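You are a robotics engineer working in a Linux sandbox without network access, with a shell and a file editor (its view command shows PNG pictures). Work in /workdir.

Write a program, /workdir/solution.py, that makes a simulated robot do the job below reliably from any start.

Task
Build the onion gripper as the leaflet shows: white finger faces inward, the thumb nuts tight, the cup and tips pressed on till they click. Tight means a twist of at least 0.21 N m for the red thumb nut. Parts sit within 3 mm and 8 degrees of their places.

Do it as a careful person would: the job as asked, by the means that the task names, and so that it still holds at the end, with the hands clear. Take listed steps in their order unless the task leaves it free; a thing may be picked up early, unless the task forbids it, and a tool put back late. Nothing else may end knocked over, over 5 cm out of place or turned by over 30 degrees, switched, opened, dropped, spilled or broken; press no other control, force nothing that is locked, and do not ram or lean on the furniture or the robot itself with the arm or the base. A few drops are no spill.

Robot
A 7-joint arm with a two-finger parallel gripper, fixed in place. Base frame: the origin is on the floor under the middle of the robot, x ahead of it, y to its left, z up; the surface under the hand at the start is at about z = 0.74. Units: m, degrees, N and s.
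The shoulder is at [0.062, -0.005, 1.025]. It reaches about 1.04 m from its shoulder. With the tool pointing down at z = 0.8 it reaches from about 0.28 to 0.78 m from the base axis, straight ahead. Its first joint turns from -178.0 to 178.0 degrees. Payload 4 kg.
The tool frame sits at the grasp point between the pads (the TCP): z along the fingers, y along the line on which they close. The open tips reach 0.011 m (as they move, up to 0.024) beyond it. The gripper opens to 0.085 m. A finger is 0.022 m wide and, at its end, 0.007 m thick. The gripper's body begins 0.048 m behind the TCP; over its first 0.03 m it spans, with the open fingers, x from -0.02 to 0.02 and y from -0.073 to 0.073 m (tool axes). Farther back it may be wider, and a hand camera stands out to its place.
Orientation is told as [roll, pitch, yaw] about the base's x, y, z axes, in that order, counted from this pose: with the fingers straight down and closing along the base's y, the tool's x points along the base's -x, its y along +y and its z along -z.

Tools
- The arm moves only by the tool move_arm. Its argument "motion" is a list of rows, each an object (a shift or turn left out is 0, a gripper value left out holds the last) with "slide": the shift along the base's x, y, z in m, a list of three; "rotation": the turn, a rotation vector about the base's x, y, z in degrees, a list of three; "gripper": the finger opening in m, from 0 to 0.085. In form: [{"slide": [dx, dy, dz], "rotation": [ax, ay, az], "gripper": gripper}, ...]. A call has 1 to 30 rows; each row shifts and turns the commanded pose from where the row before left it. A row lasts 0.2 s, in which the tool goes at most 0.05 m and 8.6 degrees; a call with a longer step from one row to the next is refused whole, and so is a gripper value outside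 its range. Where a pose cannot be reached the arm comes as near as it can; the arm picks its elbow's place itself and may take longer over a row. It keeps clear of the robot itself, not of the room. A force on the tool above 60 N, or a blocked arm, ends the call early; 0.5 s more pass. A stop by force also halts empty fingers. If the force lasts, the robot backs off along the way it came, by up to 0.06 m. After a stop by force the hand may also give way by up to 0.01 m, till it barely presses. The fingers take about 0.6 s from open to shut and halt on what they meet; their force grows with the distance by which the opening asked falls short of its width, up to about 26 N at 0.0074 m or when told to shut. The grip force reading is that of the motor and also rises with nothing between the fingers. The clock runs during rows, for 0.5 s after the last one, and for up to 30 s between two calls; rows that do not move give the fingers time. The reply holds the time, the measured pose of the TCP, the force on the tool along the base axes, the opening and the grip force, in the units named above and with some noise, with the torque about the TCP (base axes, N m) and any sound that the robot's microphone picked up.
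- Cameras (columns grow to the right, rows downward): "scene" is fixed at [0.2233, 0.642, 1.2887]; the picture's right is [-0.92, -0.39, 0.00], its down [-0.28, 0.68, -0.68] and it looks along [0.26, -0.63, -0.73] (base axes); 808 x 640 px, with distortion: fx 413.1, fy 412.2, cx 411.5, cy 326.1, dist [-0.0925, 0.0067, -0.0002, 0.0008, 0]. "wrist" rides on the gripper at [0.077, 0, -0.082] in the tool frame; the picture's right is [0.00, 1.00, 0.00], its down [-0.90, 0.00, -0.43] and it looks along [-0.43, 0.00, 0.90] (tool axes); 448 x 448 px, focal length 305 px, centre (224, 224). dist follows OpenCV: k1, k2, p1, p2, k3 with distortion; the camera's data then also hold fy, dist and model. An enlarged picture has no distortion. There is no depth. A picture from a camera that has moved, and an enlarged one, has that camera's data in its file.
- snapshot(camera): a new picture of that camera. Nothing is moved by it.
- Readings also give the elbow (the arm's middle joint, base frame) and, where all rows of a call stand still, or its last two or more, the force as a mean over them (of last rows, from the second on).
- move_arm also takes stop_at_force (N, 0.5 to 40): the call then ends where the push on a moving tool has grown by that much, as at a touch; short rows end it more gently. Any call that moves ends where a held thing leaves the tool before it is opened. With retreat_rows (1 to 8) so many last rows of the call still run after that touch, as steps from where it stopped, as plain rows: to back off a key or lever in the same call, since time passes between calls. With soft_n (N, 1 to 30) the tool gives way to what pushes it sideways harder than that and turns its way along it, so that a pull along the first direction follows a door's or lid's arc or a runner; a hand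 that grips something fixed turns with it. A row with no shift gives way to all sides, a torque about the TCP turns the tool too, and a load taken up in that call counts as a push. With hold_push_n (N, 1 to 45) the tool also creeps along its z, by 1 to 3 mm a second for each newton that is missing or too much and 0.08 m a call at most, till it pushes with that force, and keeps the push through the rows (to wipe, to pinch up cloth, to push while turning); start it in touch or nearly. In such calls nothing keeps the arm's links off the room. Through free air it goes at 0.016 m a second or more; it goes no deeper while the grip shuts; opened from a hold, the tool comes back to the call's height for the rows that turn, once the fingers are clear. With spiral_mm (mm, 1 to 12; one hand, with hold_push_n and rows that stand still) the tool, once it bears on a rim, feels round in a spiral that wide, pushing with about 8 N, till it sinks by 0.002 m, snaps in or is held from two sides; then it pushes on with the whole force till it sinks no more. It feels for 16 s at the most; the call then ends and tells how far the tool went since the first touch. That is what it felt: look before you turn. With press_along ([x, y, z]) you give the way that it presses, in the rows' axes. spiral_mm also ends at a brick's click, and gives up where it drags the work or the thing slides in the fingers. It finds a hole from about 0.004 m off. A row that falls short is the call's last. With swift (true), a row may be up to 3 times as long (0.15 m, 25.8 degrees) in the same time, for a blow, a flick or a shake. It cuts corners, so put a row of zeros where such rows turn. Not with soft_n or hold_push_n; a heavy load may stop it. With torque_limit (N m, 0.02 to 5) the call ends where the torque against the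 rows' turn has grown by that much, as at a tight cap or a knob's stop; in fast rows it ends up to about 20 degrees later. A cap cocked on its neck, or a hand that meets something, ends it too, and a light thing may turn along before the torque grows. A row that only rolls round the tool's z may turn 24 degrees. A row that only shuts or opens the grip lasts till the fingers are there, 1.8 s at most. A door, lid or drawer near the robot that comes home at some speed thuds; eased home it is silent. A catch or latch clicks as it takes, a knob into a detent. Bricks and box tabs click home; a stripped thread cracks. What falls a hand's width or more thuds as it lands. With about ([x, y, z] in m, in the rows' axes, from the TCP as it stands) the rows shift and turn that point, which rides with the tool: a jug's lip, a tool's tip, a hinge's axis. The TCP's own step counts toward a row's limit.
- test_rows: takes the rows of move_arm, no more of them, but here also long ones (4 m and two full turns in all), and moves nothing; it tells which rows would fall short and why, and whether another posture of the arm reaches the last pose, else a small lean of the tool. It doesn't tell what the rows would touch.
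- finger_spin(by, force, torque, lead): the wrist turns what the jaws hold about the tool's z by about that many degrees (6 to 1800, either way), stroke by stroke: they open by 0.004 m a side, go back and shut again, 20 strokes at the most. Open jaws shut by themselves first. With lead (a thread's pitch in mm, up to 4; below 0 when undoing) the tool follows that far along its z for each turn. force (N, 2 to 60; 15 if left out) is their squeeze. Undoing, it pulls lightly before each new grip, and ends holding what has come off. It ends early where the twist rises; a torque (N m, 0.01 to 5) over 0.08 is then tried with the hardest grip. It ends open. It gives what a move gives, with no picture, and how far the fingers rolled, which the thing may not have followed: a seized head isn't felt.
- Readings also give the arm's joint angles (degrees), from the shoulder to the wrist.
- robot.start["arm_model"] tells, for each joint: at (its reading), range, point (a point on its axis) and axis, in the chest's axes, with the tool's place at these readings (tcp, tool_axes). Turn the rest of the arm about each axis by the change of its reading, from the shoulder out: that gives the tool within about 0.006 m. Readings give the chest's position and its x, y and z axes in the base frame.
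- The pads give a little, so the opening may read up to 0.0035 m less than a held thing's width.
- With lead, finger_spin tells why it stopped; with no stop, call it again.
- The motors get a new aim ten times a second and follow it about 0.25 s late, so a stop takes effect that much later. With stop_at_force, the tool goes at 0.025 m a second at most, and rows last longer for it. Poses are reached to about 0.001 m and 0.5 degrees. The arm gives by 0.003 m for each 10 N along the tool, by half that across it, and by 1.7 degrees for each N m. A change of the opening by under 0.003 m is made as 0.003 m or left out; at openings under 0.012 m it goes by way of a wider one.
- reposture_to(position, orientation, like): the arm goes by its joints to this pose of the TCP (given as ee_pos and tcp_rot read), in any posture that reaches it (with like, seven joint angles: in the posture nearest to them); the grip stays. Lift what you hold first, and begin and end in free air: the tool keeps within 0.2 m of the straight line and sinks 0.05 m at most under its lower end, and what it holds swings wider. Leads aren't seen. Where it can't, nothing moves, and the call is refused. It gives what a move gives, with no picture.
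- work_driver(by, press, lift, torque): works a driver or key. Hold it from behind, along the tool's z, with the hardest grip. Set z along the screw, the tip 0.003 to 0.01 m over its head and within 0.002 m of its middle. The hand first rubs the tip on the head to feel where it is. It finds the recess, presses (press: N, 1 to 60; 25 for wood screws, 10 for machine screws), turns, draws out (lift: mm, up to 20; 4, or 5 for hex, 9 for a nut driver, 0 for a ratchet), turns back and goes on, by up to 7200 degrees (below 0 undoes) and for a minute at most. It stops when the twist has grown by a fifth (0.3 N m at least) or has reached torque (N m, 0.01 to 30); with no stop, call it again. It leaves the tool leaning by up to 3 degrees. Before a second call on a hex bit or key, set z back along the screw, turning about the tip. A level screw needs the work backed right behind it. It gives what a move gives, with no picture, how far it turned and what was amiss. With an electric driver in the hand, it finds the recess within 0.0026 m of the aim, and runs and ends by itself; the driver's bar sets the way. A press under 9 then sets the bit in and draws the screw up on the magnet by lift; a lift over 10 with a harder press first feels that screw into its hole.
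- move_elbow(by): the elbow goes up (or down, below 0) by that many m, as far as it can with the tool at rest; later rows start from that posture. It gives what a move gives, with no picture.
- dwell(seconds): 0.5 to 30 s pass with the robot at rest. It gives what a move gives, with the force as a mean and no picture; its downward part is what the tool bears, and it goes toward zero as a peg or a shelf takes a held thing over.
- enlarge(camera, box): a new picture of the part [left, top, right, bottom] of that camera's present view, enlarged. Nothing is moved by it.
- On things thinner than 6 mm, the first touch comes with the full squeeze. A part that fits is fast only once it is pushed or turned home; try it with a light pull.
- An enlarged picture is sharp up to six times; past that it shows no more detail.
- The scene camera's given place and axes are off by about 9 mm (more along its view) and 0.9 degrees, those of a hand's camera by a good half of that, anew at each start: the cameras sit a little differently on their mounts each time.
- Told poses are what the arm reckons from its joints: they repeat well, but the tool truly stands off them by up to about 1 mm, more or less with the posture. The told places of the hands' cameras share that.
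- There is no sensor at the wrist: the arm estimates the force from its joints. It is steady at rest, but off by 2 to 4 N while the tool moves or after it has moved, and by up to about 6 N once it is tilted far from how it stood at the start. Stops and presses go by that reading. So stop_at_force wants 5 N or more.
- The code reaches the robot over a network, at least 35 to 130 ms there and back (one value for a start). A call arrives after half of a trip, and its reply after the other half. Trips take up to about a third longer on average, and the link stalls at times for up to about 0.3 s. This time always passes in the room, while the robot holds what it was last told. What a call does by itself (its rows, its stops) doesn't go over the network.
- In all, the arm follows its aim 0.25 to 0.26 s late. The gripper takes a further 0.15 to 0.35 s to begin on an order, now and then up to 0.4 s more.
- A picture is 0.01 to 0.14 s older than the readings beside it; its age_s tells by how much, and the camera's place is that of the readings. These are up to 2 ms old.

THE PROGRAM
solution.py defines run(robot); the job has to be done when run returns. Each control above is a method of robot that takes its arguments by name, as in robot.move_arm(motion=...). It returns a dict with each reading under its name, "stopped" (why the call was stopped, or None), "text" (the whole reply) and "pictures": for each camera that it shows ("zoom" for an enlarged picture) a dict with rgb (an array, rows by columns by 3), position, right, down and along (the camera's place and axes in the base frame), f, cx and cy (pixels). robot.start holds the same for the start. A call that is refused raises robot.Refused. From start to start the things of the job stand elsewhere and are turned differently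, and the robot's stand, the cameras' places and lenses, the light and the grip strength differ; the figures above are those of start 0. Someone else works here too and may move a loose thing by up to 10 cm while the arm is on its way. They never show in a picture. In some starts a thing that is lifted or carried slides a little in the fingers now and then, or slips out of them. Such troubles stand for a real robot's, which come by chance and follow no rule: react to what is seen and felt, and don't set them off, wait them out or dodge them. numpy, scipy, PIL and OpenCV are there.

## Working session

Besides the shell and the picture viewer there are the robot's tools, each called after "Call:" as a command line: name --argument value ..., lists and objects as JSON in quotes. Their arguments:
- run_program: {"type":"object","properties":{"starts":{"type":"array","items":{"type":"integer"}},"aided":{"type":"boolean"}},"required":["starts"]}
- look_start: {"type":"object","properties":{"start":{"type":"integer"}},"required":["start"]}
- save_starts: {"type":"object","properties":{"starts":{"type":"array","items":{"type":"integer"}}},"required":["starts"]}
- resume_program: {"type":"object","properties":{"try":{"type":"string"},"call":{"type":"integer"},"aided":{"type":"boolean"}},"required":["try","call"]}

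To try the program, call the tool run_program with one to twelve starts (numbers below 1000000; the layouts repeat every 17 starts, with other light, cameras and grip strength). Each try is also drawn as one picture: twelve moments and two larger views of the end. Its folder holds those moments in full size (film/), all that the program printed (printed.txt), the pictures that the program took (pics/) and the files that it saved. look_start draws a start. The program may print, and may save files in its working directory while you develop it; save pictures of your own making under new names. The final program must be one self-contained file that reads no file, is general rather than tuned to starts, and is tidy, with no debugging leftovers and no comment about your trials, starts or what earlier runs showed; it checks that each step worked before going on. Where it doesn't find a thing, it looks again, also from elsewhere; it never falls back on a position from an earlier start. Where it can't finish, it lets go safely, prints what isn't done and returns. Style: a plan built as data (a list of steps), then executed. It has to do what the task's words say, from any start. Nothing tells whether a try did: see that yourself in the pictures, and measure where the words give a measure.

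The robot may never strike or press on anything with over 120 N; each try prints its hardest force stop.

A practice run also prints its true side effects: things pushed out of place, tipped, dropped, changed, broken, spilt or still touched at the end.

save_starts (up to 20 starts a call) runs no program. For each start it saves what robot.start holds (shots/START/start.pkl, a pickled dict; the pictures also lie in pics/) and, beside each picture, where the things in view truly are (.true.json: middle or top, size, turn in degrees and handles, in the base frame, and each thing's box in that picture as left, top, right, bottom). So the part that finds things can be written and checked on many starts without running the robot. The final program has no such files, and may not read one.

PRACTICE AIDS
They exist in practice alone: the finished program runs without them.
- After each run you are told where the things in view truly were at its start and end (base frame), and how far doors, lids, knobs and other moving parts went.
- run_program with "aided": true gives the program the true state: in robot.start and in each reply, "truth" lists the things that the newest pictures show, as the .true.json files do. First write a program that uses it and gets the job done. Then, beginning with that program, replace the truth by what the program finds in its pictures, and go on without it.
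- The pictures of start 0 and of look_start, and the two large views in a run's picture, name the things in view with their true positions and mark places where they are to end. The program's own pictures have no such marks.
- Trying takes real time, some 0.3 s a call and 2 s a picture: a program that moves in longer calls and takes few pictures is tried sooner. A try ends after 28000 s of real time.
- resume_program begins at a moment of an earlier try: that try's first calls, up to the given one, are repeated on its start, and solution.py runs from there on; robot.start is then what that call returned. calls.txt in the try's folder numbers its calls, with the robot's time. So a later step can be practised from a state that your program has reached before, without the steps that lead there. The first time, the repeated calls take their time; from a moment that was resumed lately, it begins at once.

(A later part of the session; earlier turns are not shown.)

```bash
cd /workdir; cat dev/e_arm.py
```

```text
# ---------------------------------------------------------------- the arm

FINGERS_DOWN = np.diag([-1.0, 1.0, -1.0])
CAMERA = frame((0.077, 0, -0.082), np.array([[0, -0.903, -0.43], [1, 0, 0], [0, -0.43, 0.903]]))
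CAMERA_LEAN = 25.5                # the tool's lean at which its camera looks straight down
SHOULDER = np.array([0.06, 0, 1.025])
UPPER_ARM, FOREARM, WRIST_TO_TCP = 0.4208, 0.3143, 0.3095
REACH = 0.716                     # from the shoulder to the wrist
BEND = 114                        # the most between the forearm and the tool
WIDE_OPEN = 0.085


class Setback(Exception):
    """A step did not work as meant."""


def hand(position, yaw, lean=0.0):
    """A tool pose. At yaw 0 the camera is at the -x side; `lean` points the fingers towards that side."""
    return frame(position, turn(z=yaw) @ turn(y=lean) @ FINGERS_DOWN)


def hand_yaw(tool):
    return bearing(tool[:3, 1]) - 90


def wrist_of(tool):
    return tool[:3, 3] - WRIST_TO_TCP * tool[:3, 2] - SHOULDER


def winding(tool):
    """The tool's yaw against the arm's direction; the last joint's ends lie near 0 and 360."""
    return (hand_yaw(tool) - bearing(wrist_of(tool))) % 360


def wrist_bend(tool):
    """The angle between the forearm and the tool, with the elbow up."""
    wrist = wrist_of(tool)
    span = np.linalg.norm(wrist)
    pitch = np.arcsin(wrist[2] / span) - np.arccos((FOREARM ** 2 + span ** 2 - UPPER_ARM ** 2) / (2 * FOREARM * span))
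    forearm = heading(bearing(wrist)) * np.cos(pitch) + [0, 0, np.sin(pitch)]
    return np.degrees(np.arccos(forearm @ tool[:3, 2]))


def reachable(tool):
    return 0.28 < np.linalg.norm(wrist_of(tool)) < REACH and 25 < winding(tool) < 335 and wrist_bend(tool) < BEND


def within_reach(tool):
    """The pose, drawn towards the robot as far as the arm's length and the wrist's range ask."""
    wrist = wrist_of(tool)
    inward, radius = -heading(bearing(wrist)), np.linalg.norm(wrist[:2])
    draw = max(0.0, radius - np.sqrt(REACH ** 2 - wrist[2] ** 2))
    while radius - draw > 0.3 and wrist_bend(shifted(tool, *(draw * inward))) > BEND:
        draw += 0.005
    return shifted(tool, *(draw * inward))


def lifted(tool, height):
    return within_reach(shifted(tool, z=height - tool[2, 3])) if height > tool[2, 3] else tool


def tilt_of(tool):
    """How far the tool is from pointing straight down."""
    return 180 - lean_of(tool)


def tip_reach(opening):
    """How far the fingertips stand out beyond the TCP; they swing on an arc."""
    return np.sqrt(0.0575 ** 2 - (opening / 2 - 0.0055) ** 2) - 0.0333


def gripper_solids(opening):
    """The hand as convex solids in the tool frame: the eight of the fingers, then body, wrist, camera and box."""
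    gap, tip = opening / 2 / MM, tip_reach(opening) / MM
    knuckle = 63 + 10 * opening / WIDE_OPEN

    def prism(half_width, corners):
        return np.array([(x, y, z) for x in (-half_width, half_width) for y, z in corners]) * MM

    def box(xs, ys, zs):
        return np.array([(x, y, z) for x in xs for y in ys for z in zs]) * MM

    finger = [box((-11, 11), (gap, gap + 7), (tip - 38, tip)),
              box((-9, 9), (gap + 7, gap + 14), (tip - 42, tip - 4)),
              prism(19.5, [(gap + 2, tip - 38), (gap + 13, tip - 38), (gap + 15, tip - 46), (20, -78), (6, -78)]),
              prism(13.5, [(gap + 14, tip - 42), (gap + 27, tip - 45.5), (gap + 31, tip - 49),
                           (knuckle, -66), (knuckle, -88), (gap + 14, -60)])]
    return (finger + [solid * [1, -1, 1] for solid in finger]
            + [box((-20, 20), (-35, 35), (-85, -48)), box((-33, 33), (-36, 36), (-220, -90)),
               box((60, 106), (-17, 17), (-120, -74)), box((-76, -38), (-19, 19), (-125, -76))])


def between(a, b, share):
    rotation = Rotation.from_matrix(b[:3, :3] @ a[:3, :3].T).as_rotvec() * share
    return frame(a[:3, 3] + share * (b[:3, 3] - a[:3, 3]), Rotation.from_rotvec(rotation).as_matrix() @ a[:3, :3])


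def straight(a, b, step=0.035):
    """Poses from a (left out) to b, a row apart."""
    count = int(max(np.linalg.norm(b[:3, 3] - a[:3, 3]) / step, np.linalg.norm(turn_between(a, b)) / 8)) + 1
    return [between(a, b, (k + 1) / count) for k in range(count)]


class Arm:
    """Moves the tool. `tool` is its measured pose, `aim` the commanded one."""

    def __init__(self, robot):
        self.robot = robot
        self.clicked = False          # whether a snap has been heard since this was last reset
        self.read(robot.start)
        self.aim = self.tool.copy()
        self.held = None              # the part in the hand, with its pose in the tool's frame
        self.held_at = None           # where the hand last was with a part in it

    def read(self, reply):
        self.reply = reply
        rotation = Rotation.from_euler('xyz', reply['tcp_rot'], degrees=True).as_matrix()
        self.tool = frame(reply['ee_pos'], rotation @ FINGERS_DOWN)
        self.opening = reply['grip_width']
        self.force = np.array(reply['contact_force'], float)
        self.stopped = reply['stopped']
        self.clicked |= 'snap' in str(reply.get('heard'))

    def command(self, rows, **options):
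        """Runs rows; tells whether they ran to their end."""
        self.read(self.robot.move_arm(motion=rows, **options))
        if self.held:
            self.held_at = self.tool[:3, 3]
        if self.held and (self.opening < 0.4 * self.held.kind.width * MM or 'left the tool' in str(self.stopped)):
            kind, self.held, self.aim = self.held.kind, None, self.tool.copy()
            raise Setback('the %s slipped out of the hand' % kind.name)
        return not self.stopped

    def follow(self, poses, opening=None, **options):
        """Goes through the poses, a row each; tells whether it got to the last."""
        while poses:
            rows = [{'slide': (b[:3, 3] - a[:3, 3]).tolist(), 'rotation': turn_between(a, b).tolist()}
                    for a, b in zip([self.aim] + poses, poses[:30])]
            if opening is not None:
                rows[0]['gripper'] = float(opening)
            done, last, poses = self.command(rows, **options), poses[len(rows) - 1], poses[30:]
            miss = np.linalg.norm(last[:3, 3] - self.tool[:3, 3])
            self.aim = between(last, self.tool, 1.0 if miss > 0.004 or not done else 0.3)
            if not done or miss > 0.02:
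                return False
            poses = poses and straight(self.aim, poses[0], 0.049) + poses[1:]
        return True

    def move(self, pose, step=0.035, **options):
        return self.follow(straight(self.aim, pose, step), **options)

    def must_follow(self, poses, **options):
        if not self.follow(poses, **options):
            raise Setback('the arm did not get there: %s' % (self.stopped or 'it fell short'))

    def settle(self, pose, within=0.45 * MM):
        """Moves to the pose and corrects what the joints' friction leaves over."""
        self.must_follow(straight(self.aim, pose, 0.012))
        for _ in range(4):
            miss, twist = pose[:3, 3] - self.tool[:3, 3], turn_between(self.tool, pose)
            if np.linalg.norm(miss * [1, 1, 0.5]) < within and np.linalg.norm(twist) < 0.5:
                break
            self.command([{'slide': (0.5 * miss).tolist(), 'rotation': (0.5 * twist).tolist()}])
        self.aim = between(pose, self.tool, 0.3)

    def swing(self, a, b):
        """Poses from a to b round the shoulder, turning the way that the last joint allows."""
        joint = self.reply['joint angles'][6] + 180
        start = joint + wrap(winding(a) - joint)
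        round_by = wrap(bearing(wrist_of(b)) - bearing(wrist_of(a)))
        turn_by = winding(b) - start + round_by
        level_b = frame(b[:3, 3], turn(z=-turn_by) @ b[:3, :3])
        radii = [np.linalg.norm(wrist_of(pose)[:2]) for pose in (a, b)]
        count = int(max(np.linalg.norm(b[:3, 3] - a[:3, 3]) / 0.033,
                        np.hypot(turn_by, np.linalg.norm(turn_between(a, level_b))) / 8)) + 1
        poses = []
        for share in np.arange(1, count + 1) / count:
            pose = between(a, level_b, share)
            pose[:3, :3] = turn(z=share * turn_by) @ pose[:3, :3]
            wrist = (radii[0] + share * (radii[1] - radii[0])) * heading(bearing(wrist_of(a)) + share * round_by)
            pose[:2, 3] += (wrist - wrist_of(pose))[:2]
            poses += straight(poses[-1] if poses else a, pose, 0.048)
        return poses

    def travel(self, pose, height, opening=None):
        """Goes up to the height at least, over, and down to the pose."""
        height = max(height, self.aim[2, 3], pose[2, 3])
        a, b = lifted(self.aim, height), lifted(pose, height)
        up = straight(self.aim, a, 0.025) if height > self.aim[2, 3] else []
        down = straight(b, pose, 0.025) if height > pose[2, 3] else []
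        first, _, third, *_ = self.reply['joint angles']
        wandered = height > SHOULDER[2] - 0.02 and max(abs(first - bearing(wrist_of(self.tool))), abs(third)) > 35
        if opening is not None or wandered:
            self.must_follow(up)
            up = []
        if wandered:
            self.centre_elbow()
        self.must_follow(up + self.swing(a, b) + down, opening=opening)

    def centre_elbow(self):
        """Brings the elbow back over the arm's line, so that the first joint keeps its room to turn."""
        _, shoulder, _, elbow, _, wrist, _ = self.reply['joint angles']
        like = [bearing(wrist_of(self.tool)), abs(shoulder), 0, elbow, 0, wrist, winding(self.tool) - 180]
        with suppress(self.robot.Refused):
            self.read(self.robot.reposture_to(position=self.reply['ee_pos'], orientation=self.reply['tcp_rot'], like=like))
            self.aim = self.tool.copy()
        note('centred', self.reply['joint angles'], np.round(like))

    def twist(self, angle, centre=None, **options):
        """Turns the tool about the upright line through its TCP, or through the centre."""
        count = int(abs(angle) / (22.6 if centre is None else 8)) + 1
        pivot = frame(self.aim[:3, 3] if centre is None else centre)
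        return self.follow([pivot @ standing(0, 0, 0, angle * (k + 1) / count) @ inverse(pivot) @ self.aim
                            for k in range(count)], **options)

    def feel_in(self, push, width):
        """Presses down and feels round in a spiral (mm) for the way in."""
        self.command([{}] * 3, hold_push_n=push, spiral_mm=width, press_along=[0, 0, -1])
        self.aim = self.tool.copy()

    def grip(self, opening):
        self.command([{'gripper': float(np.clip(opening, 0, WIDE_OPEN))}])
        return self.opening
```

```bash
cd /workdir; cat dev/f_bench.py dev/g_grips.py
```

```text
# ---------------------------------------------------------------- what is known of the bench

def solids_of(things):
    return [carry(thing.pose, solid) for thing in things for solid in thing.kind.shape.solids]


def among(thing, others):
    """Whether a part of that kind is at the same place among the others."""
    return any(other.kind is thing.kind and apart(other.pose, thing.pose) < 0.005 for other in others)


class Bench:
    """Looks at the bench with the hand's camera and keeps what it has found."""

    def __init__(self, robot, arm):
        self.robot, self.arm = robot, arm
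        self.mount, self.balance = np.eye(4), np.ones(3)
        self.table = 0.74
        self.palm = None
        self.loose = []               # parts still to be fitted
        self.places = []              # where parts have been taken from
        self.fitted = []              # parts on the palm, with poses in its frame

    def view_of(self, picture, past_held):
        """The picture as a view, without what the gripper's fingers and the held part hide."""
        view = View(picture, self.mount, self.balance)
        view.tool = view.told @ inverse(CAMERA)
        solids = gripper_solids(self.arm.opening)[:8] + solids_of([self.arm.held] if self.arm.held and past_held else [])
        return view.behind([carry(view.tool, solid) for solid in solids])

    def snapshot(self):
        return self.view_of(self.robot.snapshot(camera='wrist')['pictures']['wrist'], True)

    def zoom(self, points, margin, past_held=True):
        """An enlarged view of the points, with a margin in mm."""
        local = carry(inverse(self.arm.tool @ CAMERA @ self.mount), points)
        depths = np.maximum(local[:, 2:], 0.02)
        pixels = 305 * local[:, :2] / depths + 224
        low, high = pixels.min(0), pixels.max(0)
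        half = np.clip((high - low).max() / 2 + margin * MM * 305 / depths.min(), 38, 224)
        middle = np.clip((low + high) / 2, half, 448 - half)
        box = [int(v) for v in (*(middle - half), *(middle + half))]
        return self.view_of(self.robot.enlarge(camera='wrist', box=box)['pictures']['zoom'], past_held)

    def close_up(self, kind, pose, margin=8, past_held=True):
        """An enlarged view of a part that is expected at the pose."""
        points = np.vstack(kind.shape.solids)
        points[:, 2] = np.maximum(points[:, 2], kind.shape.above * MM)
        return self.zoom(carry(pose, points), margin, past_held)

    def go_above(self, point, aside=0.0, back=0.03):
        """Brings the camera over a point, looking down from a height at which the hand clears the leaflet.

        Near the robot it looks at a slant from farther out, so that the arm need not fold up.
        """
        eye = np.array([*point[:2], self.table + 0.4])
        if self.palm is not None:
            away = (eye - self.palm[:3, 3]) * [1, 1, 0]
            eye -= away * max(0.0, 1 - 0.38 / max(np.linalg.norm(away), 0.01))
        direction = bearing(eye - SHOULDER)
        tool = hand((0, 0, 0), direction + 180, CAMERA_LEAN)
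        tool[:3, 3] = eye + aside * heading(direction + 90) - back * heading(direction) - (tool @ CAMERA)[:3, 3]
        foot, cramped = frame((*eye[:2], self.table)), max(0.0, 0.35 - wrist_of(tool) @ heading(direction))
        tool = foot @ frame(rotation=turn(*min(100 * cramped, 25) * heading(direction + 90))) @ inverse(foot) @ tool
        self.arm.travel(within_reach(tool), self.carry_height(), None if self.arm.held else WIDE_OPEN)

    def look_down(self, point, radius, aside=0.0):
        """A view of the bench round a point."""
        self.go_above(point, aside)
        return self.zoom(circle(radius / MM, 0) + [*point[:2], self.table], 25)

    def views_round(self, kind, pose):
        """Enlarged views of a part from three sides."""
        views = []
        for aside, back in ((0.14, 0.0), (0.0, 0.14), (-0.14, 0.0)):
            self.go_above(Thing(kind, pose).middle(), aside, back)
            views.append(self.close_up(kind, pose, 16).behind(self.screens(pose)))
        return views

    def assembly(self):
        return [Thing(thing.kind, self.palm @ thing.pose) for thing in self.fitted]

    def obstacles(self, with_palm=True):
        studs = [Thing(STUD, self.palm @ standing(x * MM, y * MM, 0)) for x, y in CORNERS]
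        return self.loose + self.assembly() + ([Thing(PALM, self.palm)] + studs if with_palm else [])

    def carry_height(self, kind=None):
        """The TCP's height at which the hand passes over everything, with the part that it holds or will hold."""
        arm = self.arm
        tallest = max([self.table + TRAY_FLOOR + FINGER.height * MM]
                      + [thing.points()[:, 2].max() for thing in self.loose + self.assembly()])
        hang = -(arm.held.points() @ arm.tool[2, :3]).min() if arm.held else 0
        return tallest + max(hang, tip_reach(0) + (max(kind.tips, 5) if kind else 5) * MM) + 0.022

    def screens(self, pose):
        """The tall parts that may hide something at the pose."""
        eye = (self.arm.tool @ CAMERA)[:2, 3]
        return solids_of(thing for thing in self.loose + self.assembly()
                         if thing.kind in (FINGER, STEM, CUP, TIP) and apart(thing.pose, pose) > 0.01
                         and lean_of(thing.pose) < 45
                         and np.linalg.norm(thing.pose[:2, 3] - eye) < np.linalg.norm(pose[:2, 3] - eye) + 0.01)

    def known(self, kind):
        return [thing for thing in self.loose if thing.kind is kind]

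    def missing(self, kind):
        return kind.count - sum(thing.kind is kind for thing in self.fitted)

    def level_of(self, kind):
        return self.table + (RAIL_TOP if kind is PLATE else TRAY_FLOOR)

    def over_palm(self, point):
        return np.abs(carry(inverse(self.palm), point)[:2]).max() < 0.08

    def stands(self, thing):
        """Whether the part stands upright on the tray or the table, as it was laid out."""
        return lean_of(thing.pose) < 1 and abs(thing.pose[2, 3] - self.level_of(thing.kind)) < 0.0075

    def surface_at(self, point):
        """The height of the tray, the plate or the palm at the point."""
        layer = self.top_layer()
        tops = [thing.pose[2, 3] + thing.kind.height * MM
                for thing in [Thing(layer.kind, self.palm @ layer.pose)] + self.known(PLATE)
                if np.abs(carry(inverse(thing.pose), point)[:2]).max() < 0.075]
        return max(tops, default=self.table + TRAY_FLOOR)

    def refresh(self, view, centre, radius):
        """Brings the list of the standing parts near the centre up to date."""
        def in_plain_view(thing):
            return (np.linalg.norm(thing.pose[:2, 3] - centre) < radius - 0.005
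                    and view.shows(view.project(thing.points())).all())

        for kind in filter(self.missing, KINDS):
            hints = [old.pose[:2, 3] for old in self.known(kind) if self.stands(old) and in_plain_view(old)]
            found = [thing for thing in seek(view, kind, self.level_of(kind), centre, radius, hints)
                     if not self.over_palm(thing.pose[:3, 3])]
            kept = [old for old in self.known(kind) if old.studied and (not self.stands(old) or among(old, found))]
            found = kept + [new for new in found if clearance(new.middle()[None], kept) > 0.005]
            self.loose = found + [old for old in self.loose if old.kind is not kind or not (
                old in kept or in_plain_view(old) or any(apart(old.pose, new.pose) < 0.015 for new in found))]

    def glance(self, place, radius=0.22):
        """Looks for standing parts from two sides, so that drawings of them drop out; returns the last view."""
        before = self.loose
        self.refresh(self.look_down(place, radius, 0.05), place, radius)
        first, view = self.loose, self.look_down(place, radius, -0.05)
        self.refresh(view, place, radius)
        self.loose = [thing for thing in self.loose if among(thing, before) or (thing not in first and among(thing, first))]
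        return view

    def survey(self, place, kind, radius=0.16):
        """Looks anew at all that stands or lies round a place where something has happened to a part of that kind."""
        self.loose = before = [thing for thing in self.loose
                               if self.stands(thing) or np.linalg.norm(thing.middle()[:2] - place) > radius - 0.02]
        view = self.glance(place, radius)
        disturbed = {kind} | {old.kind for old in before if not among(old, self.loose)}
        self.loose = [thing for thing in self.loose if thing.kind not in disturbed - {SLEEVE} or among(thing, before)]
        for sort in sorted(KINDS, key=lambda sort: sort is not kind):
            blanks = []
            while (len(self.known(sort)) < self.missing(sort) and len(blanks) < 3
                   and (sort in disturbed or sort.shape.colour in HUES)):
                others = [thing for thing in self.loose + self.assembly() if thing.kind is not PLATE or sort is SLEEVE]
                guesses = self.guesses(view.behind(solids_of(others + blanks)), sort, place, radius)
                if not guesses:
                    break
                views = self.views_round(sort, guesses[0])
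                pose, agreement = fit_lying(views, sort, guesses)
                thing = Thing(sort, pose, views)
                note('studied', sort.name, np.round(thing.middle() / MM, 1), 'lean', round(lean_of(pose)), round(bearing(pose[:3, 2])), round(agreement, 2))
                if agreement > 0.55 and clearance(thing.middle()[None], others) > 0:
                    self.loose.append(thing)
                else:
                    blanks.append(Thing(sort, guesses[0]))

    def guesses(self, view, kind, centre, radius):
        """Poses that a part may have at the place near the centre that looks most like it; the best first."""
        level = self.table + TRAY_FLOOR
        if kind is PLATE:
            return plate_guesses(view, level)
        score, pose = lying_guesses(view, kind, level, centre, radius)[0]
        note('guess', kind.name, round(score, 2), np.round(pose[:3, 3], 3))
        if score < (0.05 if kind is SLEEVE else 0.4):
            return []
        middle = Thing(kind, pose).middle()
        level = self.surface_at(middle)
        centre = view.on_level(view.project(middle), level + 0.012)[:2]
        return [pose for _, pose in lying_guesses(view, kind, level, centre, 0.012 + kind.height * MM / 5)]

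    def find(self, kind):
        """The loose parts of a kind; if none is known, looks for standing ones, then for fallen ones."""
        for look in (self.glance, lambda place: self.survey(place, kind, 0.2)):
            for place in () if self.known(kind) else self.places_to_look(kind, self.level_of(kind)):
                look(place)
                note('looked for', kind.name, np.round(place, 3), [t.kind.name for t in self.loose])
                if self.known(kind):
                    break
        if not self.known(kind):
            raise Setback('no %s was found' % kind.name)
        return self.known(kind)

    def kit_area(self, *more):
        """The outline round the palm, all places where parts are or were, and some more points."""
        corners = carry(self.palm, oblong(150, 150, 0))
        points = [point[:2] for point in (*corners, *self.places, *(thing.middle() for thing in self.loose), *more)]
        return cv2.convexHull(np.array(points, np.float32))[:, 0]

    def free_spots(self, near):
        """Spots among the kit where the picture shows a bare surface; the roomiest first."""
        view = self.look_down(near, 0.25)
        grey = cv2.GaussianBlur(view.rgb.mean(2), (0, 0), 1.2)
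        bare = (cv2.morphologyEx(grey, cv2.MORPH_GRADIENT, np.ones((3, 3))) < 0.012 + 0.03 * grey) & (view.open > 0)
        room = cv2.distanceTransform(bare.astype(np.uint8), cv2.DIST_L2, 5)
        steps = np.arange(-0.24, 0.25, 0.02)
        spots = np.array([(near[0] + x, near[1] + y, self.table + TRAY_FLOOR) for x in steps for y in steps])
        spots = spots[depth_in(self.kit_area(), spots[:, :2]) > 0]
        rooms = view.sample(view.project(spots)[None], room)[0] / view.pixels_per_mm(spots[0])
        merit = np.minimum(rooms, 50) - 40 * np.linalg.norm(spots[:, :2] - near[:2], axis=1)
        return [spots[k] for k in np.argsort(-merit) if rooms[k] > 24 and not self.over_palm(spots[k])]

    def top_layer(self):
        """The palm or, once it is on, the plate, with its pose in the palm's frame."""
        return next((thing for thing in self.fitted if thing.kind is PLATE), Thing(PALM, np.eye(4)))

    def fit_top_layer(self, view, palm, freedom, reaches, lift=0.0):
        """Fits the palm or the plate in a view, past the parts that stand out of it."""
        layer = self.top_layer()
        guess = shifted(palm @ layer.pose, z=lift)
        floor = guess[2, 3] + layer.kind.height * MM
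        solids = solids_of(Thing(thing.kind, palm @ thing.pose) for thing in self.fitted if thing.kind is not PLATE)
        solids = [np.maximum(solid, [-9, -9, floor]) for solid in solids if solid[:, 2].max() > floor]
        looks = [layer.kind.shape] + ([PALM_LIT] if layer.kind is PALM else [])
        return best_of(fit([view.behind(solids)], shape, guess, freedom, reaches) for shape in looks)

    def locate_palm(self, view, near, radius, freedom):
        """The palm's pose within the radius of that one, and the agreement."""
        layer, fits = self.top_layer(), []
        for guess in [near @ layer.pose] + square_guesses(view, layer.kind, near @ layer.pose, radius):
            fits.append(self.fit_top_layer(view, guess @ inverse(layer.pose), freedom, (8, 4, 2, 1)))
            if fits[-1][1] > 0.85:
                break
        pose, agreement = best_of(fits)
        return pose @ inverse(layer.pose), agreement

    def track_palm(self):
        """Brings the palm's pose up to date from where the hand is, or seeks it anew; tells by how much it changed."""
        pose, agreement = self.fit_top_layer(self.snapshot(), self.palm, [5, 5, 1, 0, 0, 3], (4, 2, 1))
        palm = pose @ inverse(self.top_layer().pose)
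        note('palm', np.round((palm[:3, 3] - self.palm[:3, 3]) / MM, 2), round(yaw_of(palm) - yaw_of(self.palm), 2), round(agreement, 2))
        if agreement < 0.55:
            self.find_palm()
            return np.inf
        change, self.palm = apart(palm, self.palm), standing(*palm[:2, 3], self.table, yaw_of(palm))
        return change

    def places_to_look(self, kind, level):
        """Where the scene camera shows something like that part, and in between, places all round."""
        middle = (self.arm.tool if self.palm is None else self.palm)[:2, 3].copy()
        step = 0.2 if self.palm is None else 0.3
        ring = [middle + step * heading(bearing(middle) + angle)[:2] for angle in (90, -90, 45, -45, 135, -135, 0)]
        tried = []
        for fallback in ring + [middle]:
            view = View(self.robot.snapshot(camera='scene')['pictures']['scene'])
            hints = [place for place in likely_places(view, kind, level, middle, 0.6) if place[0] > 0]
            for place in hints[:kind.count + 1] + [fallback]:
                if 0.3 < np.linalg.norm(place) < 1.05 and all(np.linalg.norm(place - old) > 0.1 for old in tried):
                    tried.append(place)
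                    yield place

    def palm_near(self, place):
        """Looks for the palm round the place, and once more from straight above it; tells whether it is there."""
        first = self.palm is None
        freedom = [10, 10, 20, 1, 1, 5] if first else [10, 10, 1, 0, 0, 5]
        for _ in range(2):
            view = self.look_down(place, 0.22)
            if first:
                bright = view.rgb.mean(2) > np.percentile(view.rgb.mean(2), 80)
                pale = view.rgb[bright & (likeness(view.rgb, 'white') > 0.9)]
                self.balance = self.balance * (pale.mean() / pale.mean(0) if len(pale) else 1)
            near = standing(*place, self.table, 0 if first else yaw_of(self.palm))
            palm, agreement = self.locate_palm(view, near, 0.22, freedom)
            note('palm near', np.round(palm[:3, 3], 4), round(yaw_of(palm), 1), round(agreement, 2))
            place = palm[:2, 3]
            if agreement > (0.5 if not first and apart(palm, self.palm) < 0.003 else 0.7):
                self.palm = standing(*place, palm[2, 3] if first else self.table, yaw_of(palm))
                return True
            if agreement < 0.3:
                break
        return False

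    def find_palm(self):
        if self.palm is not None and self.palm_near(self.palm[:2, 3]):
            return
        layer = self.top_layer()
        if not any(map(self.palm_near, self.places_to_look(layer.kind, self.table + layer.pose[2, 3]))):
            raise Setback('the palm was not found')

    def calibrate(self):
        """Finds how the camera sits on the hand, from views of the palm, and the table's height, by a touch."""
        direction = bearing(self.palm[:3, 3] - SHOULDER)
        sights = []
        for wind, lean, distance, aside in ((180, 0, 0.21, 0.06), (180, 0, 0.21, -0.06), (90, 0, 0.3, 0),
                                            (90, 0, 0.19, 0), (270, 0, 0.21, -0.05), (270, 0, 0.21, 0.05)):
            tool = hand((0, 0, 0), direction + wind, lean)
            target = carry(tool @ CAMERA, [aside, -0.25 * distance, distance])
            tool[:3, 3] = carry(self.palm, [0, 0, PALM.height * MM]) - target
            self.arm.travel(within_reach(tool), self.table + 0.145)
            view = self.snapshot()
            pose, agreement = self.locate_palm(view, self.palm, 0.04, [20, 20, 20, 2, 2, 3])
            if agreement > 0.6:
                sights.append((view, find_edges(view, PALM.shape, pose, 1.0)))
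        if len(sights) < 4:
            raise Setback('the palm was not seen well enough to check the camera')
        self.solve_mount(sights)
        spot = min(carry(self.palm, fourfold(np.array([28, 28, PALM.height]) * MM)), key=np.linalg.norm)
        above = hand(spot + [0, 0, tip_reach(0) + 0.016], direction + 180)
        self.arm.travel(above, self.table + 0.13, 0.0)
        if self.arm.move(shifted(above, z=-0.04), 0.002, stop_at_force=7):
            raise Setback('the palm was not felt')
        self.table = self.palm[2, 3] = self.arm.tool[2, 3] - tip_reach(0) - PALM.height * MM
        self.solve_mount(sights)
        self.arm.travel(shifted(above, z=0.08), self.table, WIDE_OPEN)
        if self.track_palm() > 0.004:
            raise Setback('the palm has been moved')

    def solve_mount(self, sights):
        def poses(values):
            return nudged(np.eye(4), values[:6]), nudged(self.palm, [*values[6:8], 0, 0, 0, values[8]])

        def residuals(values):
            mount, palm = poses(values)
            gaps = [soften(misfit(view, edges, palm, view.told @ mount), 0.4) for view, edges in sights]
            return np.concatenate(gaps + [values / [2, 2, 2, 0.3, 0.3, 0.3, 30, 30, 10]])

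        self.mount, self.palm = poses(least_squares(residuals, np.zeros(9), x_scale=1.0).x)

# ---------------------------------------------------------------- choosing a grip

def surface_points(solids, spacing=0.004):
    """Points along the lines between each solid's corners."""
    points = []
    for corners in solids:
        for k, a in enumerate(corners):
            for b in corners[k + 1:]:
                points.append(np.linspace(a, b, int(np.linalg.norm(b - a) / spacing) + 2))
    points = np.vstack(points)
    return points[np.unique(np.round(points / 0.002), axis=0, return_index=True)[1]]


def clearance(points, things):
    """The least distance from the points to the things, whose solids are taken as prisms from the foot."""
    least = 0.05
    for thing in things:
        extent = 0.05 + max(2 * thing.kind.half[0], thing.kind.height / 2) * MM
        if np.min(np.linalg.norm(points[::20, :2] - thing.middle()[:2], axis=1)) > extent:
            continue
        local = carry(inverse(thing.pose), points)
        for solid in thing.kind.shape.solids:
            if thing.kind.period:
                beyond = np.abs(local[:, :2]) - solid[:, :2].max(0)
                aside = np.linalg.norm(np.maximum(beyond, 0), axis=1) + np.minimum(beyond.max(1), 0)
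            else:
                aside = np.linalg.norm(local[:, :2], axis=1) - solid[:, 0].max()
            along = np.maximum(local[:, 2] - solid[:, 2].max(), -local[:, 2])
            least = min(least, np.maximum(aside, along).min())
    return least


def grip_on(kind, yaw, lean):
    """The tool's pose in the frame of a part that it holds."""
    tool = hand((0, 0, 0), yaw, lean)
    along = tool[:3, 2]
    tip = 0.005 * along * [1, 1, 0] + [0, 0, kind.tips * MM + 0.011 * abs(np.sin(np.radians(lean)))]
    return frame(tip - tip_reach(kind.width * MM) * along, tool[:3, :3])


def plate_grip(yaw, lean, roll):
    """The tool's pose in the plate's frame, with one pad in the middle hole and one on the edge at +y."""
    rotation = turn(x=-roll) @ hand((0, 0, 0), 0, lean)[:3, :3]
    depth = min(11, 17 - PLATE.width * np.sin(np.radians(roll)) - 11 * np.sin(np.radians(abs(lean))))
    inner_tip = np.array([0, 11.75, PLATE.height]) + rotation[:, 2] * depth
    inner_tip[0] -= rotation[0, 2] * min(depth, PLATE.height) / 2
    position = (inner_tip + rotation[:, 1] * PLATE.width / 2) * MM - rotation[:, 2] * tip_reach(PLATE.width * MM)
    return standing(0, 0, 0, yaw) @ frame(position, rotation)


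def window_grip(yaw, lean):
    """The tool's pose in the plate's frame, with a corner of each pad in one of two opposite windows."""
    rotation, depth = hand((0, 0, 0), 0, lean)[:3, :3], 4 + abs(lean) / 10
    corner = np.array([depth / np.tan(np.radians(2 * lean)), 0, PLATE.height - depth])
    position = (corner + 11 * np.sign(lean) * rotation[:, 0]) * MM - rotation[:, 2] * tip_reach(0.08)
    return standing(0, 0, 0, yaw) @ frame(position, rotation)


def grips(kind):
    """The grips to choose from, as groups that differ in yaw only; each with its cost, the cheapest first."""
    if kind is PLATE:
        tilts = sorted(((lean, roll) for lean in (0, 2, -2, 4, -4, 7, -7) for roll in (0, 2, 4, 6, 8, 10, 12)),
                       key=lambda tilt: np.hypot(*tilt))
        return [(5 * np.hypot(*tilt), [plate_grip(yaw, *tilt) for yaw in range(0, 360, 90)]) for tilt in tilts]
    return [(abs(lean), [grip_on(kind, yaw, lean) for yaw in range(0, 360, 90 if kind.period else 15)])
            for lean in (0, 4, -4, 8, -8, 12, -12, 16, -16, 20, -20, 25, -25, 30, -30)]


def awkwardness(tool, height, hand_points, things):
    """The cost of working at this pose, which is come to from that height; infinite where it can't be done."""
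    if not (reachable(tool) and reachable(shifted(tool, z=0.035))):
        return np.inf
    points = carry(tool, hand_points)
    room = clearance(points[points[:, 2] < tool[2, 3] + 0.11], things)
    if room < 0.002:
        return np.inf
    return (3 * max(0.0, 0.012 - room) + 0.6 * apart(lifted(tool, height), tool)) / MM + abs(winding(tool) - 180) / 20


@dataclass
class Move:
    """A way to grip a part that lies anyhow, and to turn it before it is set down."""
    cost: float
    tool: np.ndarray              # the tool's pose as it grips
    held: np.ndarray              # the part's pose in the tool's frame
    rest: np.ndarray              # the part's pose as it is set down on the origin
    hold: float                   # how far the part reaches in between the pads, in mm
    turns: bool                   # whether the part ends more upright than it was


def best_hold(kind, slant, heights_and_leans):
    """Where a pad, slanted to the part's axis, holds it best and clears the floor in each of the part's poses.

    Each pose is told by the heights of the part's foot and top and by the tool's lean. Returns the hold, the
    place on the axis that the pad's middle line crosses, and how far the pad reaches beyond that (mm).
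    """
    places = np.arange(kind.waist[0], kind.waist[1] + 1.0)
    depths = np.full(len(places), 8.0)
    for foot, top, lean in heights_and_leans:
        heights = foot + (top - foot) * places / kind.height
        depths = np.minimum(depths, (heights - 2 - 11 * abs(np.sin(np.radians(lean)))) / np.cos(np.radians(lean)))
    along = places - places[:, None]
    within = np.minimum(depths[:, None] + along * np.cos(np.radians(slant)), 11 - np.abs(along * np.sin(np.radians(slant))))
    holds = np.minimum(np.sort(within)[:, -5], 7) - 0.01 * np.abs(places - places.mean())
    return holds.max(), places[holds.argmax()], depths[holds.argmax()]


def turning_moves(thing):
    """The moves that stand a part up, then those that turn it half way, then those that only shift it."""
    kind, axis, floor = thing.kind, thing.pose[:3, 2], thing.points()[:, 2].min()
    end_on = abs(axis[2]) > 0.93
    moves = []
    for azimuth in yaw_of(thing.pose) + np.arange(0, 360, 90 if kind.period else 30) if end_on else [bearing(axis)]:
        tilt = wrap(bearing([axis[2], axis @ heading(azimuth)]) - 90) + 90
        plane = turn(z=azimuth) @ turn(y=tilt)
        roll = turn(z=90 * round(yaw_of(plane.T @ thing.pose[:3, :3]) / 90))
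        part = frame(thing.middle() - plane[:, 2] * kind.height * MM / 2, plane @ roll)
        askew = abs(axis @ plane[:, 1]) * 100
        goals = ([(0.5 * left, left) for left in np.unique(np.linspace(0, kind.rights, 4)) if left <= abs(tilt)]
                 + ([(100, 90), (110, 100)] if tilt > 135 else []) + [(200, tilt)])
        for cost, goal in goals:
            rest = resting(kind, turn(y=goal) @ roll, np.zeros(2), 0)
            for lean in range(-50, 51, 5):
                after = lean - tilt + goal
                if abs(after) > 55:
                    continue
                hold, place, depth = best_hold(kind, tilt - lean, [
                    (*(carry(pose, [[0, 0, 0], [0, 0, kind.height * MM]])[:, 2] - level) / MM, angle)
                    for pose, level, angle in ((part, floor, lean), (rest, 0, after))])
                for side, off_centre in product((1, -1), (0, 5, -5) if end_on else [0]) if hold > 1.5 else ():
                    tool = hand(carry(part, [0, 0, place * MM]), azimuth + 90 - 90 * side, side * lean)
                    tool = tool @ frame((off_centre * MM, 0, depth * MM - tip_reach(kind.width * MM)))
                    effort = cost + askew + abs(off_centre) + (lean ** 2 + after ** 2) / 200 - 4 * hold
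                    moves.append(Move(effort, tool, inverse(tool) @ part, rest, hold, goal < tilt))
    return sorted(moves, key=lambda move: move.cost)
```

```bash
cd /workdir; sed -n 1,345p dev/h_build.py
```

```text
# ---------------------------------------------------------------- the work

@dataclass
class Step:
    name: str
    method: str
    kind: Kind
    seat: np.ndarray              # the part's pose after the step, in the palm's frame
    entry: float = 0              # how far above the seat it meets its hole or its pin, in mm
    pin: Thing = None             # what it goes onto, if that stands out of the plate


THREAD = 6                        # a nut's thread starts this many mm above its seat; its pitch is 1 mm
NUT_ROOM = 0.034                  # the opening between two strokes
TIGHT = 0.21                      # N m
TRIES = 6                         # for each step


def room_opening(kind):
    return (kind.width + (9 if kind is PLATE else 14)) * MM


def hand_points(kind):
    return surface_points(gripper_solids(room_opening(kind)))


def is_tight(twists):
    """Whether the twists read at each step of 5 degrees show a tight nut, with room for the readings' noise.

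    Either the twist is far above what is asked, or it was above that and the hand has turned on by 60 degrees.
    A weak grip slips over the nut's ribs then, with the most twist that it can give.
    """
    earlier = [np.mean(twists[k:k + 3]) for k in range(len(twists) - 14)]
    return sum(twists[-3:]) / 3 > TIGHT + 0.17 or max(earlier, default=0) > TIGHT + 0.03


class Builder:
    """Takes the parts one by one and fits them."""

    def __init__(self, robot):
        self.arm = Arm(robot)
        self.bench = Bench(robot, self.arm)
        self.setbacks = (Setback, robot.Refused)
        self.source = None            # where the held part was taken
        self.tried = []               # the grips tried in this step
        self.rails = None             # the plate's pose on its rails
        self.drawn = False            # whether it has been drawn along them

    # ------------------------------------------------------------ taking a part

    def retry_cost(self, tool):
        """Makes a grip dearer if one like it has been tried at that place."""
        return 30 * sum(apart(tool, old) < 0.02 and abs(wrap(hand_yaw(tool) - hand_yaw(old), 180)) < 40
                        for old in self.tried)

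    def seat_tool(self, step, grip, points):
        """The best pose of the tool for putting a part that is held so on its seat, and its cost."""
        seat = self.bench.palm @ step.seat
        yaws = [0] if step.kind is FINGER else range(0, 360, step.kind.period or 15)
        others = [] if step.kind is PLATE else self.bench.obstacles(with_palm=False)
        tools = [seat @ standing(0, 0, 0, yaw) @ grip for yaw in yaws]
        costs = [awkwardness(tool, self.bench.carry_height(step.kind), points, others) for tool in tools]
        return tools[int(np.argmin(costs))], min(costs)

    def choose_grip(self, step, near=None):
        """The upright part and the grip that are the easiest to take and to put in place; rather one near that pose."""
        bench, kind = self.bench, step.kind
        things = [thing for thing in bench.known(kind)
                  if bench.stands(thing) or (kind is PLATE and lean_of(thing.pose) < 12)]
        height, points = bench.carry_height(kind), hand_points(kind)
        least, choice = np.inf, None
        for tilt_cost, group in grips(kind):
            placing = {}
            for thing in things if tilt_cost < least else ():
                others = [other for other in bench.obstacles() if other is not thing]
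                detour = 15 if near is not None and apart(thing.pose, near) > 0.03 else 0
                for k, grip in enumerate(group):
                    tool = thing.pose @ grip
                    cost = tilt_cost + detour + self.retry_cost(tool) + awkwardness(tool, height, points, others)
                    if cost >= least:
                        continue
                    key = k if kind is FINGER else 0
                    if key not in placing:
                        placing[key] = self.seat_tool(step, grip, points)[1]
                    if cost + placing[key] < least:
                        least, choice = cost + placing[key], (thing, grip)
        return choice

    def fetch(self, step):
        """Takes a part of the step's kind; first stands up what has fallen, if it is needed or in the way."""
        bench = self.bench
        for _ in range(8):
            wanted = bench.find(step.kind)
            in_the_way = [thing for thing in bench.loose if bench.over_palm(thing.middle())]
            choice = self.choose_grip(step)
            if step.kind is PLATE and self.shift_plate(wanted[0], choice):
                continue
            if choice and all(thing is choice[0] for thing in in_the_way):
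                return self.take(step, *choice)
            self.stand_up(in_the_way or wanted)
        raise Setback('no %s could be brought into reach' % step.kind.name)

    def take(self, step, thing, grip):
        """Grips a part where it stands, and lifts it."""
        arm, bench, kind = self.arm, self.bench, step.kind
        height = bench.carry_height(kind)
        for _ in range(4):
            arm.travel(lifted(thing.pose @ grip, height), height, room_opening(kind))
            bench.refresh(bench.snapshot(), thing.pose[:2, 3], 0.11)
            choice = self.choose_grip(step, thing.pose)
            if not choice:
                raise Setback('the %s is no longer where it was seen' % kind.name)
            thing, grip = choice
            if (apart(lifted(thing.pose @ grip, height), arm.tool) < 0.02
                    and np.linalg.norm(turn_between(thing.pose @ grip, arm.tool)) < 35):
                break

        def drawn_back(distance):
            tool = thing.pose @ grip
            return tool @ frame((0, 0, -distance * MM)) if kind is PLATE else shifted(tool, z=distance * MM)

        sights = []
        self.watch(thing, sights, 0.6)
        above = drawn_back(kind.height - kind.tips + 10)
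        arm.must_follow(straight(arm.aim, lifted(above, arm.aim[2, 3])))
        arm.must_follow(straight(arm.aim, above, 0.02))
        self.watch(thing, sights, 0.45)
        earlier = sum(apart(thing.pose @ grip, old) < 0.02 for old in self.tried)
        self.tried.append(thing.pose @ grip)
        if kind is PLATE:
            for aside in (0, 0.7, -0.7):
                arm.settle(drawn_back(13) @ frame((aside * MM, 0, 0)), 0.35 * MM)
                short = self.descend(drawn_back(0) @ frame((aside * MM, 0, 0)))
                if short < (1 if bench.stands(thing) else 7):
                    break
            else:
                raise Setback('the hand met something beside the plate')
        else:
            over_rim = max(0, (TRAY_RIM - TRAY_FLOOR) / MM + 1.5 - kind.tips) if earlier else 0
            short = self.descend(drawn_back(over_rim + 1))
            if short > 4:
                raise Setback('the hand met something beside the %s' % kind.name)
            self.watch(thing, sights, 0.3)
            arm.settle(drawn_back(over_rim + (short and short + 2)), 0.5 * MM)
        self.close_on(thing)
        pose = arm.held.pose
        if kind is not PLATE:
            pose[1, 3] = 0
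        twist = hand_yaw(inverse(pose))
        arm.held.pose = pose @ standing(0, 0, 0, wrap(twist, 90) if kind.period else twist)
        self.source = arm.tool @ arm.held.pose
        if self.check_held(just_gripped=True) < 0.6 and earlier < 2:
            arm.held = None
            raise Setback('the %s is not gripped squarely' % kind.name)
        arm.must_follow(straight(arm.aim, shifted(arm.aim, z=0.015), 0.008))

    def descend(self, tool):
        """Goes down to the pose by feel; tells by how many mm it was stopped short."""
        if self.arm.move(tool, 0.004, stop_at_force=7):
            return 0.0
        note('descent stopped', np.round(offset(tool, self.arm.tool), 2))
        return max(0.0, self.arm.tool[2, 3] - tool[2, 3]) / MM

    def close_on(self, thing):
        arm, bench = self.arm, self.bench
        width = arm.grip(0.0)
        note('gripped', thing.kind.name, width, arm.reply['finger_force'], 'lean', round(tilt_of(arm.tool), 1))
        bench.loose.remove(thing)
        bench.places.append(thing.middle())
        if width < 0.5 * thing.kind.width * MM:
            raise Setback('the %s was missed' % thing.kind.name)
        arm.held, self.source = Thing(thing.kind, inverse(arm.tool) @ thing.pose), thing.pose

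    def shift_plate(self, plate, choice):
        """Shifts the plate if it leans or lies too far off for a good grip; tells whether it had to."""
        if self.bench.stands(plate):
            self.rails = plate.pose
            near = any(reachable(shifted(plate.pose @ plate_grip(yaw, 0, 4), z=0.035)) for yaw in range(0, 360, 90))
            if not choice or not (near or self.drawn):
                self.draw_nearer(plate)
                return True
        elif not choice:
            self.lay_level(plate)
            return True
        return False

    def draw_nearer(self, plate):
        """Hooks the shut fingers into one of the plate's windows and draws it along its rails."""
        arm, bench = self.arm, self.bench
        row = np.mean([nut.pose[:3, 3] for nut in bench.find(NUT)], 0)
        way = 90 * round(bearing(carry(inverse(plate.pose), row)) / 90)
        if heading(yaw_of(plate.pose) + way) @ (SHOULDER - plate.pose[:3, 3]) < 0:
            way += 180
        hook = standing(0, 0, 0, way) @ hand((0.054, 0, 0.001), 0, 25) @ frame((0.011, 0, -tip_reach(0)))
        arm.travel(shifted(plate.pose @ hook, z=0.07), bench.carry_height(), WIDE_OPEN)
        self.watch(plate, [], 0.6)
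        arm.grip(0.0)
        arm.settle(shifted(plate.pose @ hook, z=0.012))
        pull = heading(yaw_of(plate.pose) + way)
        self.drawn = self.descend(plate.pose @ hook) < 2
        if self.drawn:
            arm.move(shifted(arm.aim, *(0.055 * pull)), 0.005, stop_at_force=15)
        arm.move(arm.aim @ frame((0, 0, -0.03)), 0.01)
        note('drawn', self.drawn)
        bench.survey(plate.pose[:2, 3], PLATE)

    def watch(self, thing, sights, least):
        """Takes one more close view of a part that stands still, and fits its pose to all of them."""
        kind = thing.kind
        view = self.bench.close_up(kind, thing.pose).behind(self.bench.screens(thing.pose))
        freedom = np.array([5, 5, 2, 0, 0, 10 if kind.period else 0])
        pose, agreement = fit([view], kind.shape, thing.pose, freedom, (4, 2, 0.8))
        if agreement < (min(least, 0.4) if thing.studied else least):
            note('watch', 'ABCD'[len(sights)], kind.name, 'agreement', round(agreement, 2))
            self.bench.loose.remove(thing)
            raise Setback('the %s does not stand as it seemed to' % kind.name)
        sights.append((view, find_edges(view, kind.shape, pose, 0.6)))
        thing.pose = solve_pose(sights, thing.pose, freedom * [1, 1, 1 if len(sights) > 1 else 0, 1, 1, 1])
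        note('watch', 'ABCD'[len(sights) - 1], kind.name, np.round(thing.pose[:3, 3] / MM, 1), round(yaw_of(thing.pose), 1), 'single', np.round((pose[:3, 3] - thing.pose[:3, 3]) / MM, 1), round(agreement, 2))

    def check_held(self, just_gripped=False):
        """Looks how the part sits in the hand, and returns the agreement.

        The grip may have shifted it sideways, and carrying downwards.
        """
        held = self.arm.held
        kind = held.kind
        view = self.bench.close_up(kind, self.arm.tool @ held.pose, past_held=False)
        guess = view.tool @ held.pose
        closing = np.abs(held.pose[1, :2]) > 0.7
        sideways, down = (2, 0) if just_gripped else (0.4, 5)
        freedom = [*np.where(closing, 0.3, sideways), down, *np.where(closing, down / 5, 0), 1.5 if kind.period else 0]
        if kind is PLATE:
            freedom = [2, 2, 3, 3, 3, 1]
        pose, agreement = fit([view], kind.shape, guess, freedom, (4, 2, 0.8))
        note('held', kind.name, np.round(offset(guess, pose), 2), round(agreement, 2), self.arm.opening)
        if agreement < 0.75 and not just_gripped:
            guesses = [shifted(guess, z=-slide * MM) for slide in np.arange(5, kind.height - kind.tips - 2, 5)]
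            slid, better = best_fit([view], kind.shape, guesses, freedom, (4, 2, 0.8))
            note('   slid', np.round(offset(guess, slid), 2), round(better, 2))
            if better > agreement + 0.1:
                pose, agreement = slid, better
        if agreement > 0.5:
            held.pose = inverse(view.tool) @ pose
        elif not just_gripped:
            raise Setback('the %s has shifted in the hand' % kind.name)
        return agreement

    # ------------------------------------------------------------ parts that have fallen

    def plan_move(self, thing, spots, margin):
        """The cheapest way to take a part and set it down on one of the spots: the move and the part's last pose."""
        bench, kind = self.bench, thing.kind
        points = hand_points(kind)
        others = [other for other in bench.obstacles() if other is not thing]
        area = bench.kit_area(np.zeros(2), thing.middle())

        def has_room(tool, least):
            if not (reachable(tool) and reachable(shifted(tool, z=0.035)) and 60 < winding(tool) < 300
                    and depth_in(area, (wrist_of(tool) + SHOULDER)[None, :2])[0] > -0.03):
                return False
            placed = carry(tool, points)
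            return placed[points[:, 2] < -0.03, 2].min() > bench.table + 0.02 and clearance(placed, others) > least

        def can_go_on(pose):
            return lean_of(pose) < 45 or any(has_room(move.tool, 0.006) for move in turning_moves(Thing(kind, pose))[:6]
                                             if move.turns)

        hopeless = set()
        for move in sorted(turning_moves(thing), key=lambda move: move.cost + self.retry_cost(move.tool) / 10):
            end = tuple(np.round((move.rest @ inverse(move.held))[2, :3], 1)) + (round(move.rest[2, 2], 1),)
            if end in hopeless or not has_room(move.tool, margin):
                continue
            for spot in spots:
                poses = [standing(*spot, yaw) @ move.rest for yaw in range(0, 360, 15)]
                for pose in sorted(poses, key=lambda pose: abs(winding(pose @ inverse(move.held)) - 180)):
                    if has_room(pose @ inverse(move.held), 0.006) and can_go_on(pose):
                        return move, pose
            hopeless.add(end)
        return None

    def plan_among(self, things):
        """A move for one of these parts or for a neighbour that may hem them in; at a pinch, one that grazes others."""
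        def distance(point):
            return min(np.linalg.norm(point - thing.middle()) for thing in things)

        bench = self.bench
        spots = bench.free_spots(things[0].middle())
        aside = sorted(spots, key=lambda spot: -min(distance(spot), 0.12))
        near = [thing for thing in bench.loose if thing.kind is not PLATE and distance(thing.middle()) < 0.12
                and (thing in things or not thing.studied or not bench.stands(thing))]
        for margin in (0.002, -0.002):
            for thing in sorted(near, key=lambda thing: distance(thing.middle())):
                plan = self.plan_move(thing, (spots if thing in things else aside)[:30], margin)
                if plan:
                    return thing, *plan
        raise Setback('there is no way to take the part')

    def stand_up(self, things):
        """Sets one of these parts, or a neighbour, down on a free spot: upright, or a step nearer to that."""
        arm, bench = self.arm, self.bench
        thing, move, pose = self.plan_among(things)
        kind = thing.kind
        note('stand up', kind.name, np.round(thing.middle(), 3), 'lean', round(lean_of(thing.pose)), 'cost', round(move.cost, 1), 'hold', round(move.hold, 1), 'tool', round(tilt_of(move.tool)), round(winding(move.tool)), '->', np.round(pose[:3, 3], 3), round(lean_of(pose)), round(tilt_of(pose @ inverse(move.held))), round(winding(pose @ inverse(move.held))))
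        height = bench.carry_height(kind) + 0.02
        self.tried.append(move.tool)
        above = shifted(move.tool, z=max(0.02, thing.points()[:, 2].max() + 0.025 - move.tool[2, 3]))
        arm.travel(above, height, room_opening(kind))
        arm.settle(above)
        middle = thing.middle()
        views = [*thing.studied, bench.close_up(kind, thing.pose)]
        thing.pose = fit(views, kind.shape, thing.pose, [3, 3, 3, 3, 3, 0])[0]
        note('refit', np.round((thing.middle() - middle) / MM, 1))
        tool = shifted(move.tool, *(thing.middle() - middle))
        arm.settle(shifted(tool, z=above[2, 3] - tool[2, 3]))
        if self.descend(tool) > move.hold:
            raise Setback('the hand met something beside the %s' % kind.name)
        self.close_on(thing)
        arm.must_follow(straight(arm.aim, shifted(arm.aim, z=0.04), 0.008))
        self.put_down(pose, height)
        bench.survey(pose[:2, 3], kind)

    def plan_levelling(self, plate):
        """The easiest grip through the plate's windows, and the pose on the rails to which it is carried."""
        bench = self.bench
        points, height = surface_points(gripper_solids(WIDE_OPEN)), bench.carry_height()
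        others = [thing for thing in bench.obstacles() if thing is not plate]
        rests = [] if self.rails is None else [self.rails @ standing(0, 0, 0, yaw) for yaw in range(0, 360, 90)]

        def cost(tool):
            if carry(tool, points[points[:, 2] < -0.03])[:, 2].min() < bench.table + 0.02:
                return np.inf
            return tilt_of(tool) + awkwardness(tool, height, points, others) + self.retry_cost(tool)

        options = [window_grip(yaw, lean) for yaw in range(0, 360, 90) for lean in (-20, *range(20, 51, 5))]
        plans = [(cost(plate.pose @ grip) + cost(rest @ grip) / 2, grip, rest) for grip in options for rest in rests]
        least, *plan = min(plans, key=lambda plan: plan[0], default=[np.inf])
        if least == np.inf:
            raise Setback('there is no way to take the plate')
        return plan

    def lay_level(self, plate):
        """Takes the plate, however it leans, through two opposite windows and lays it back on its rails."""
        arm, bench = self.arm, self.bench
```

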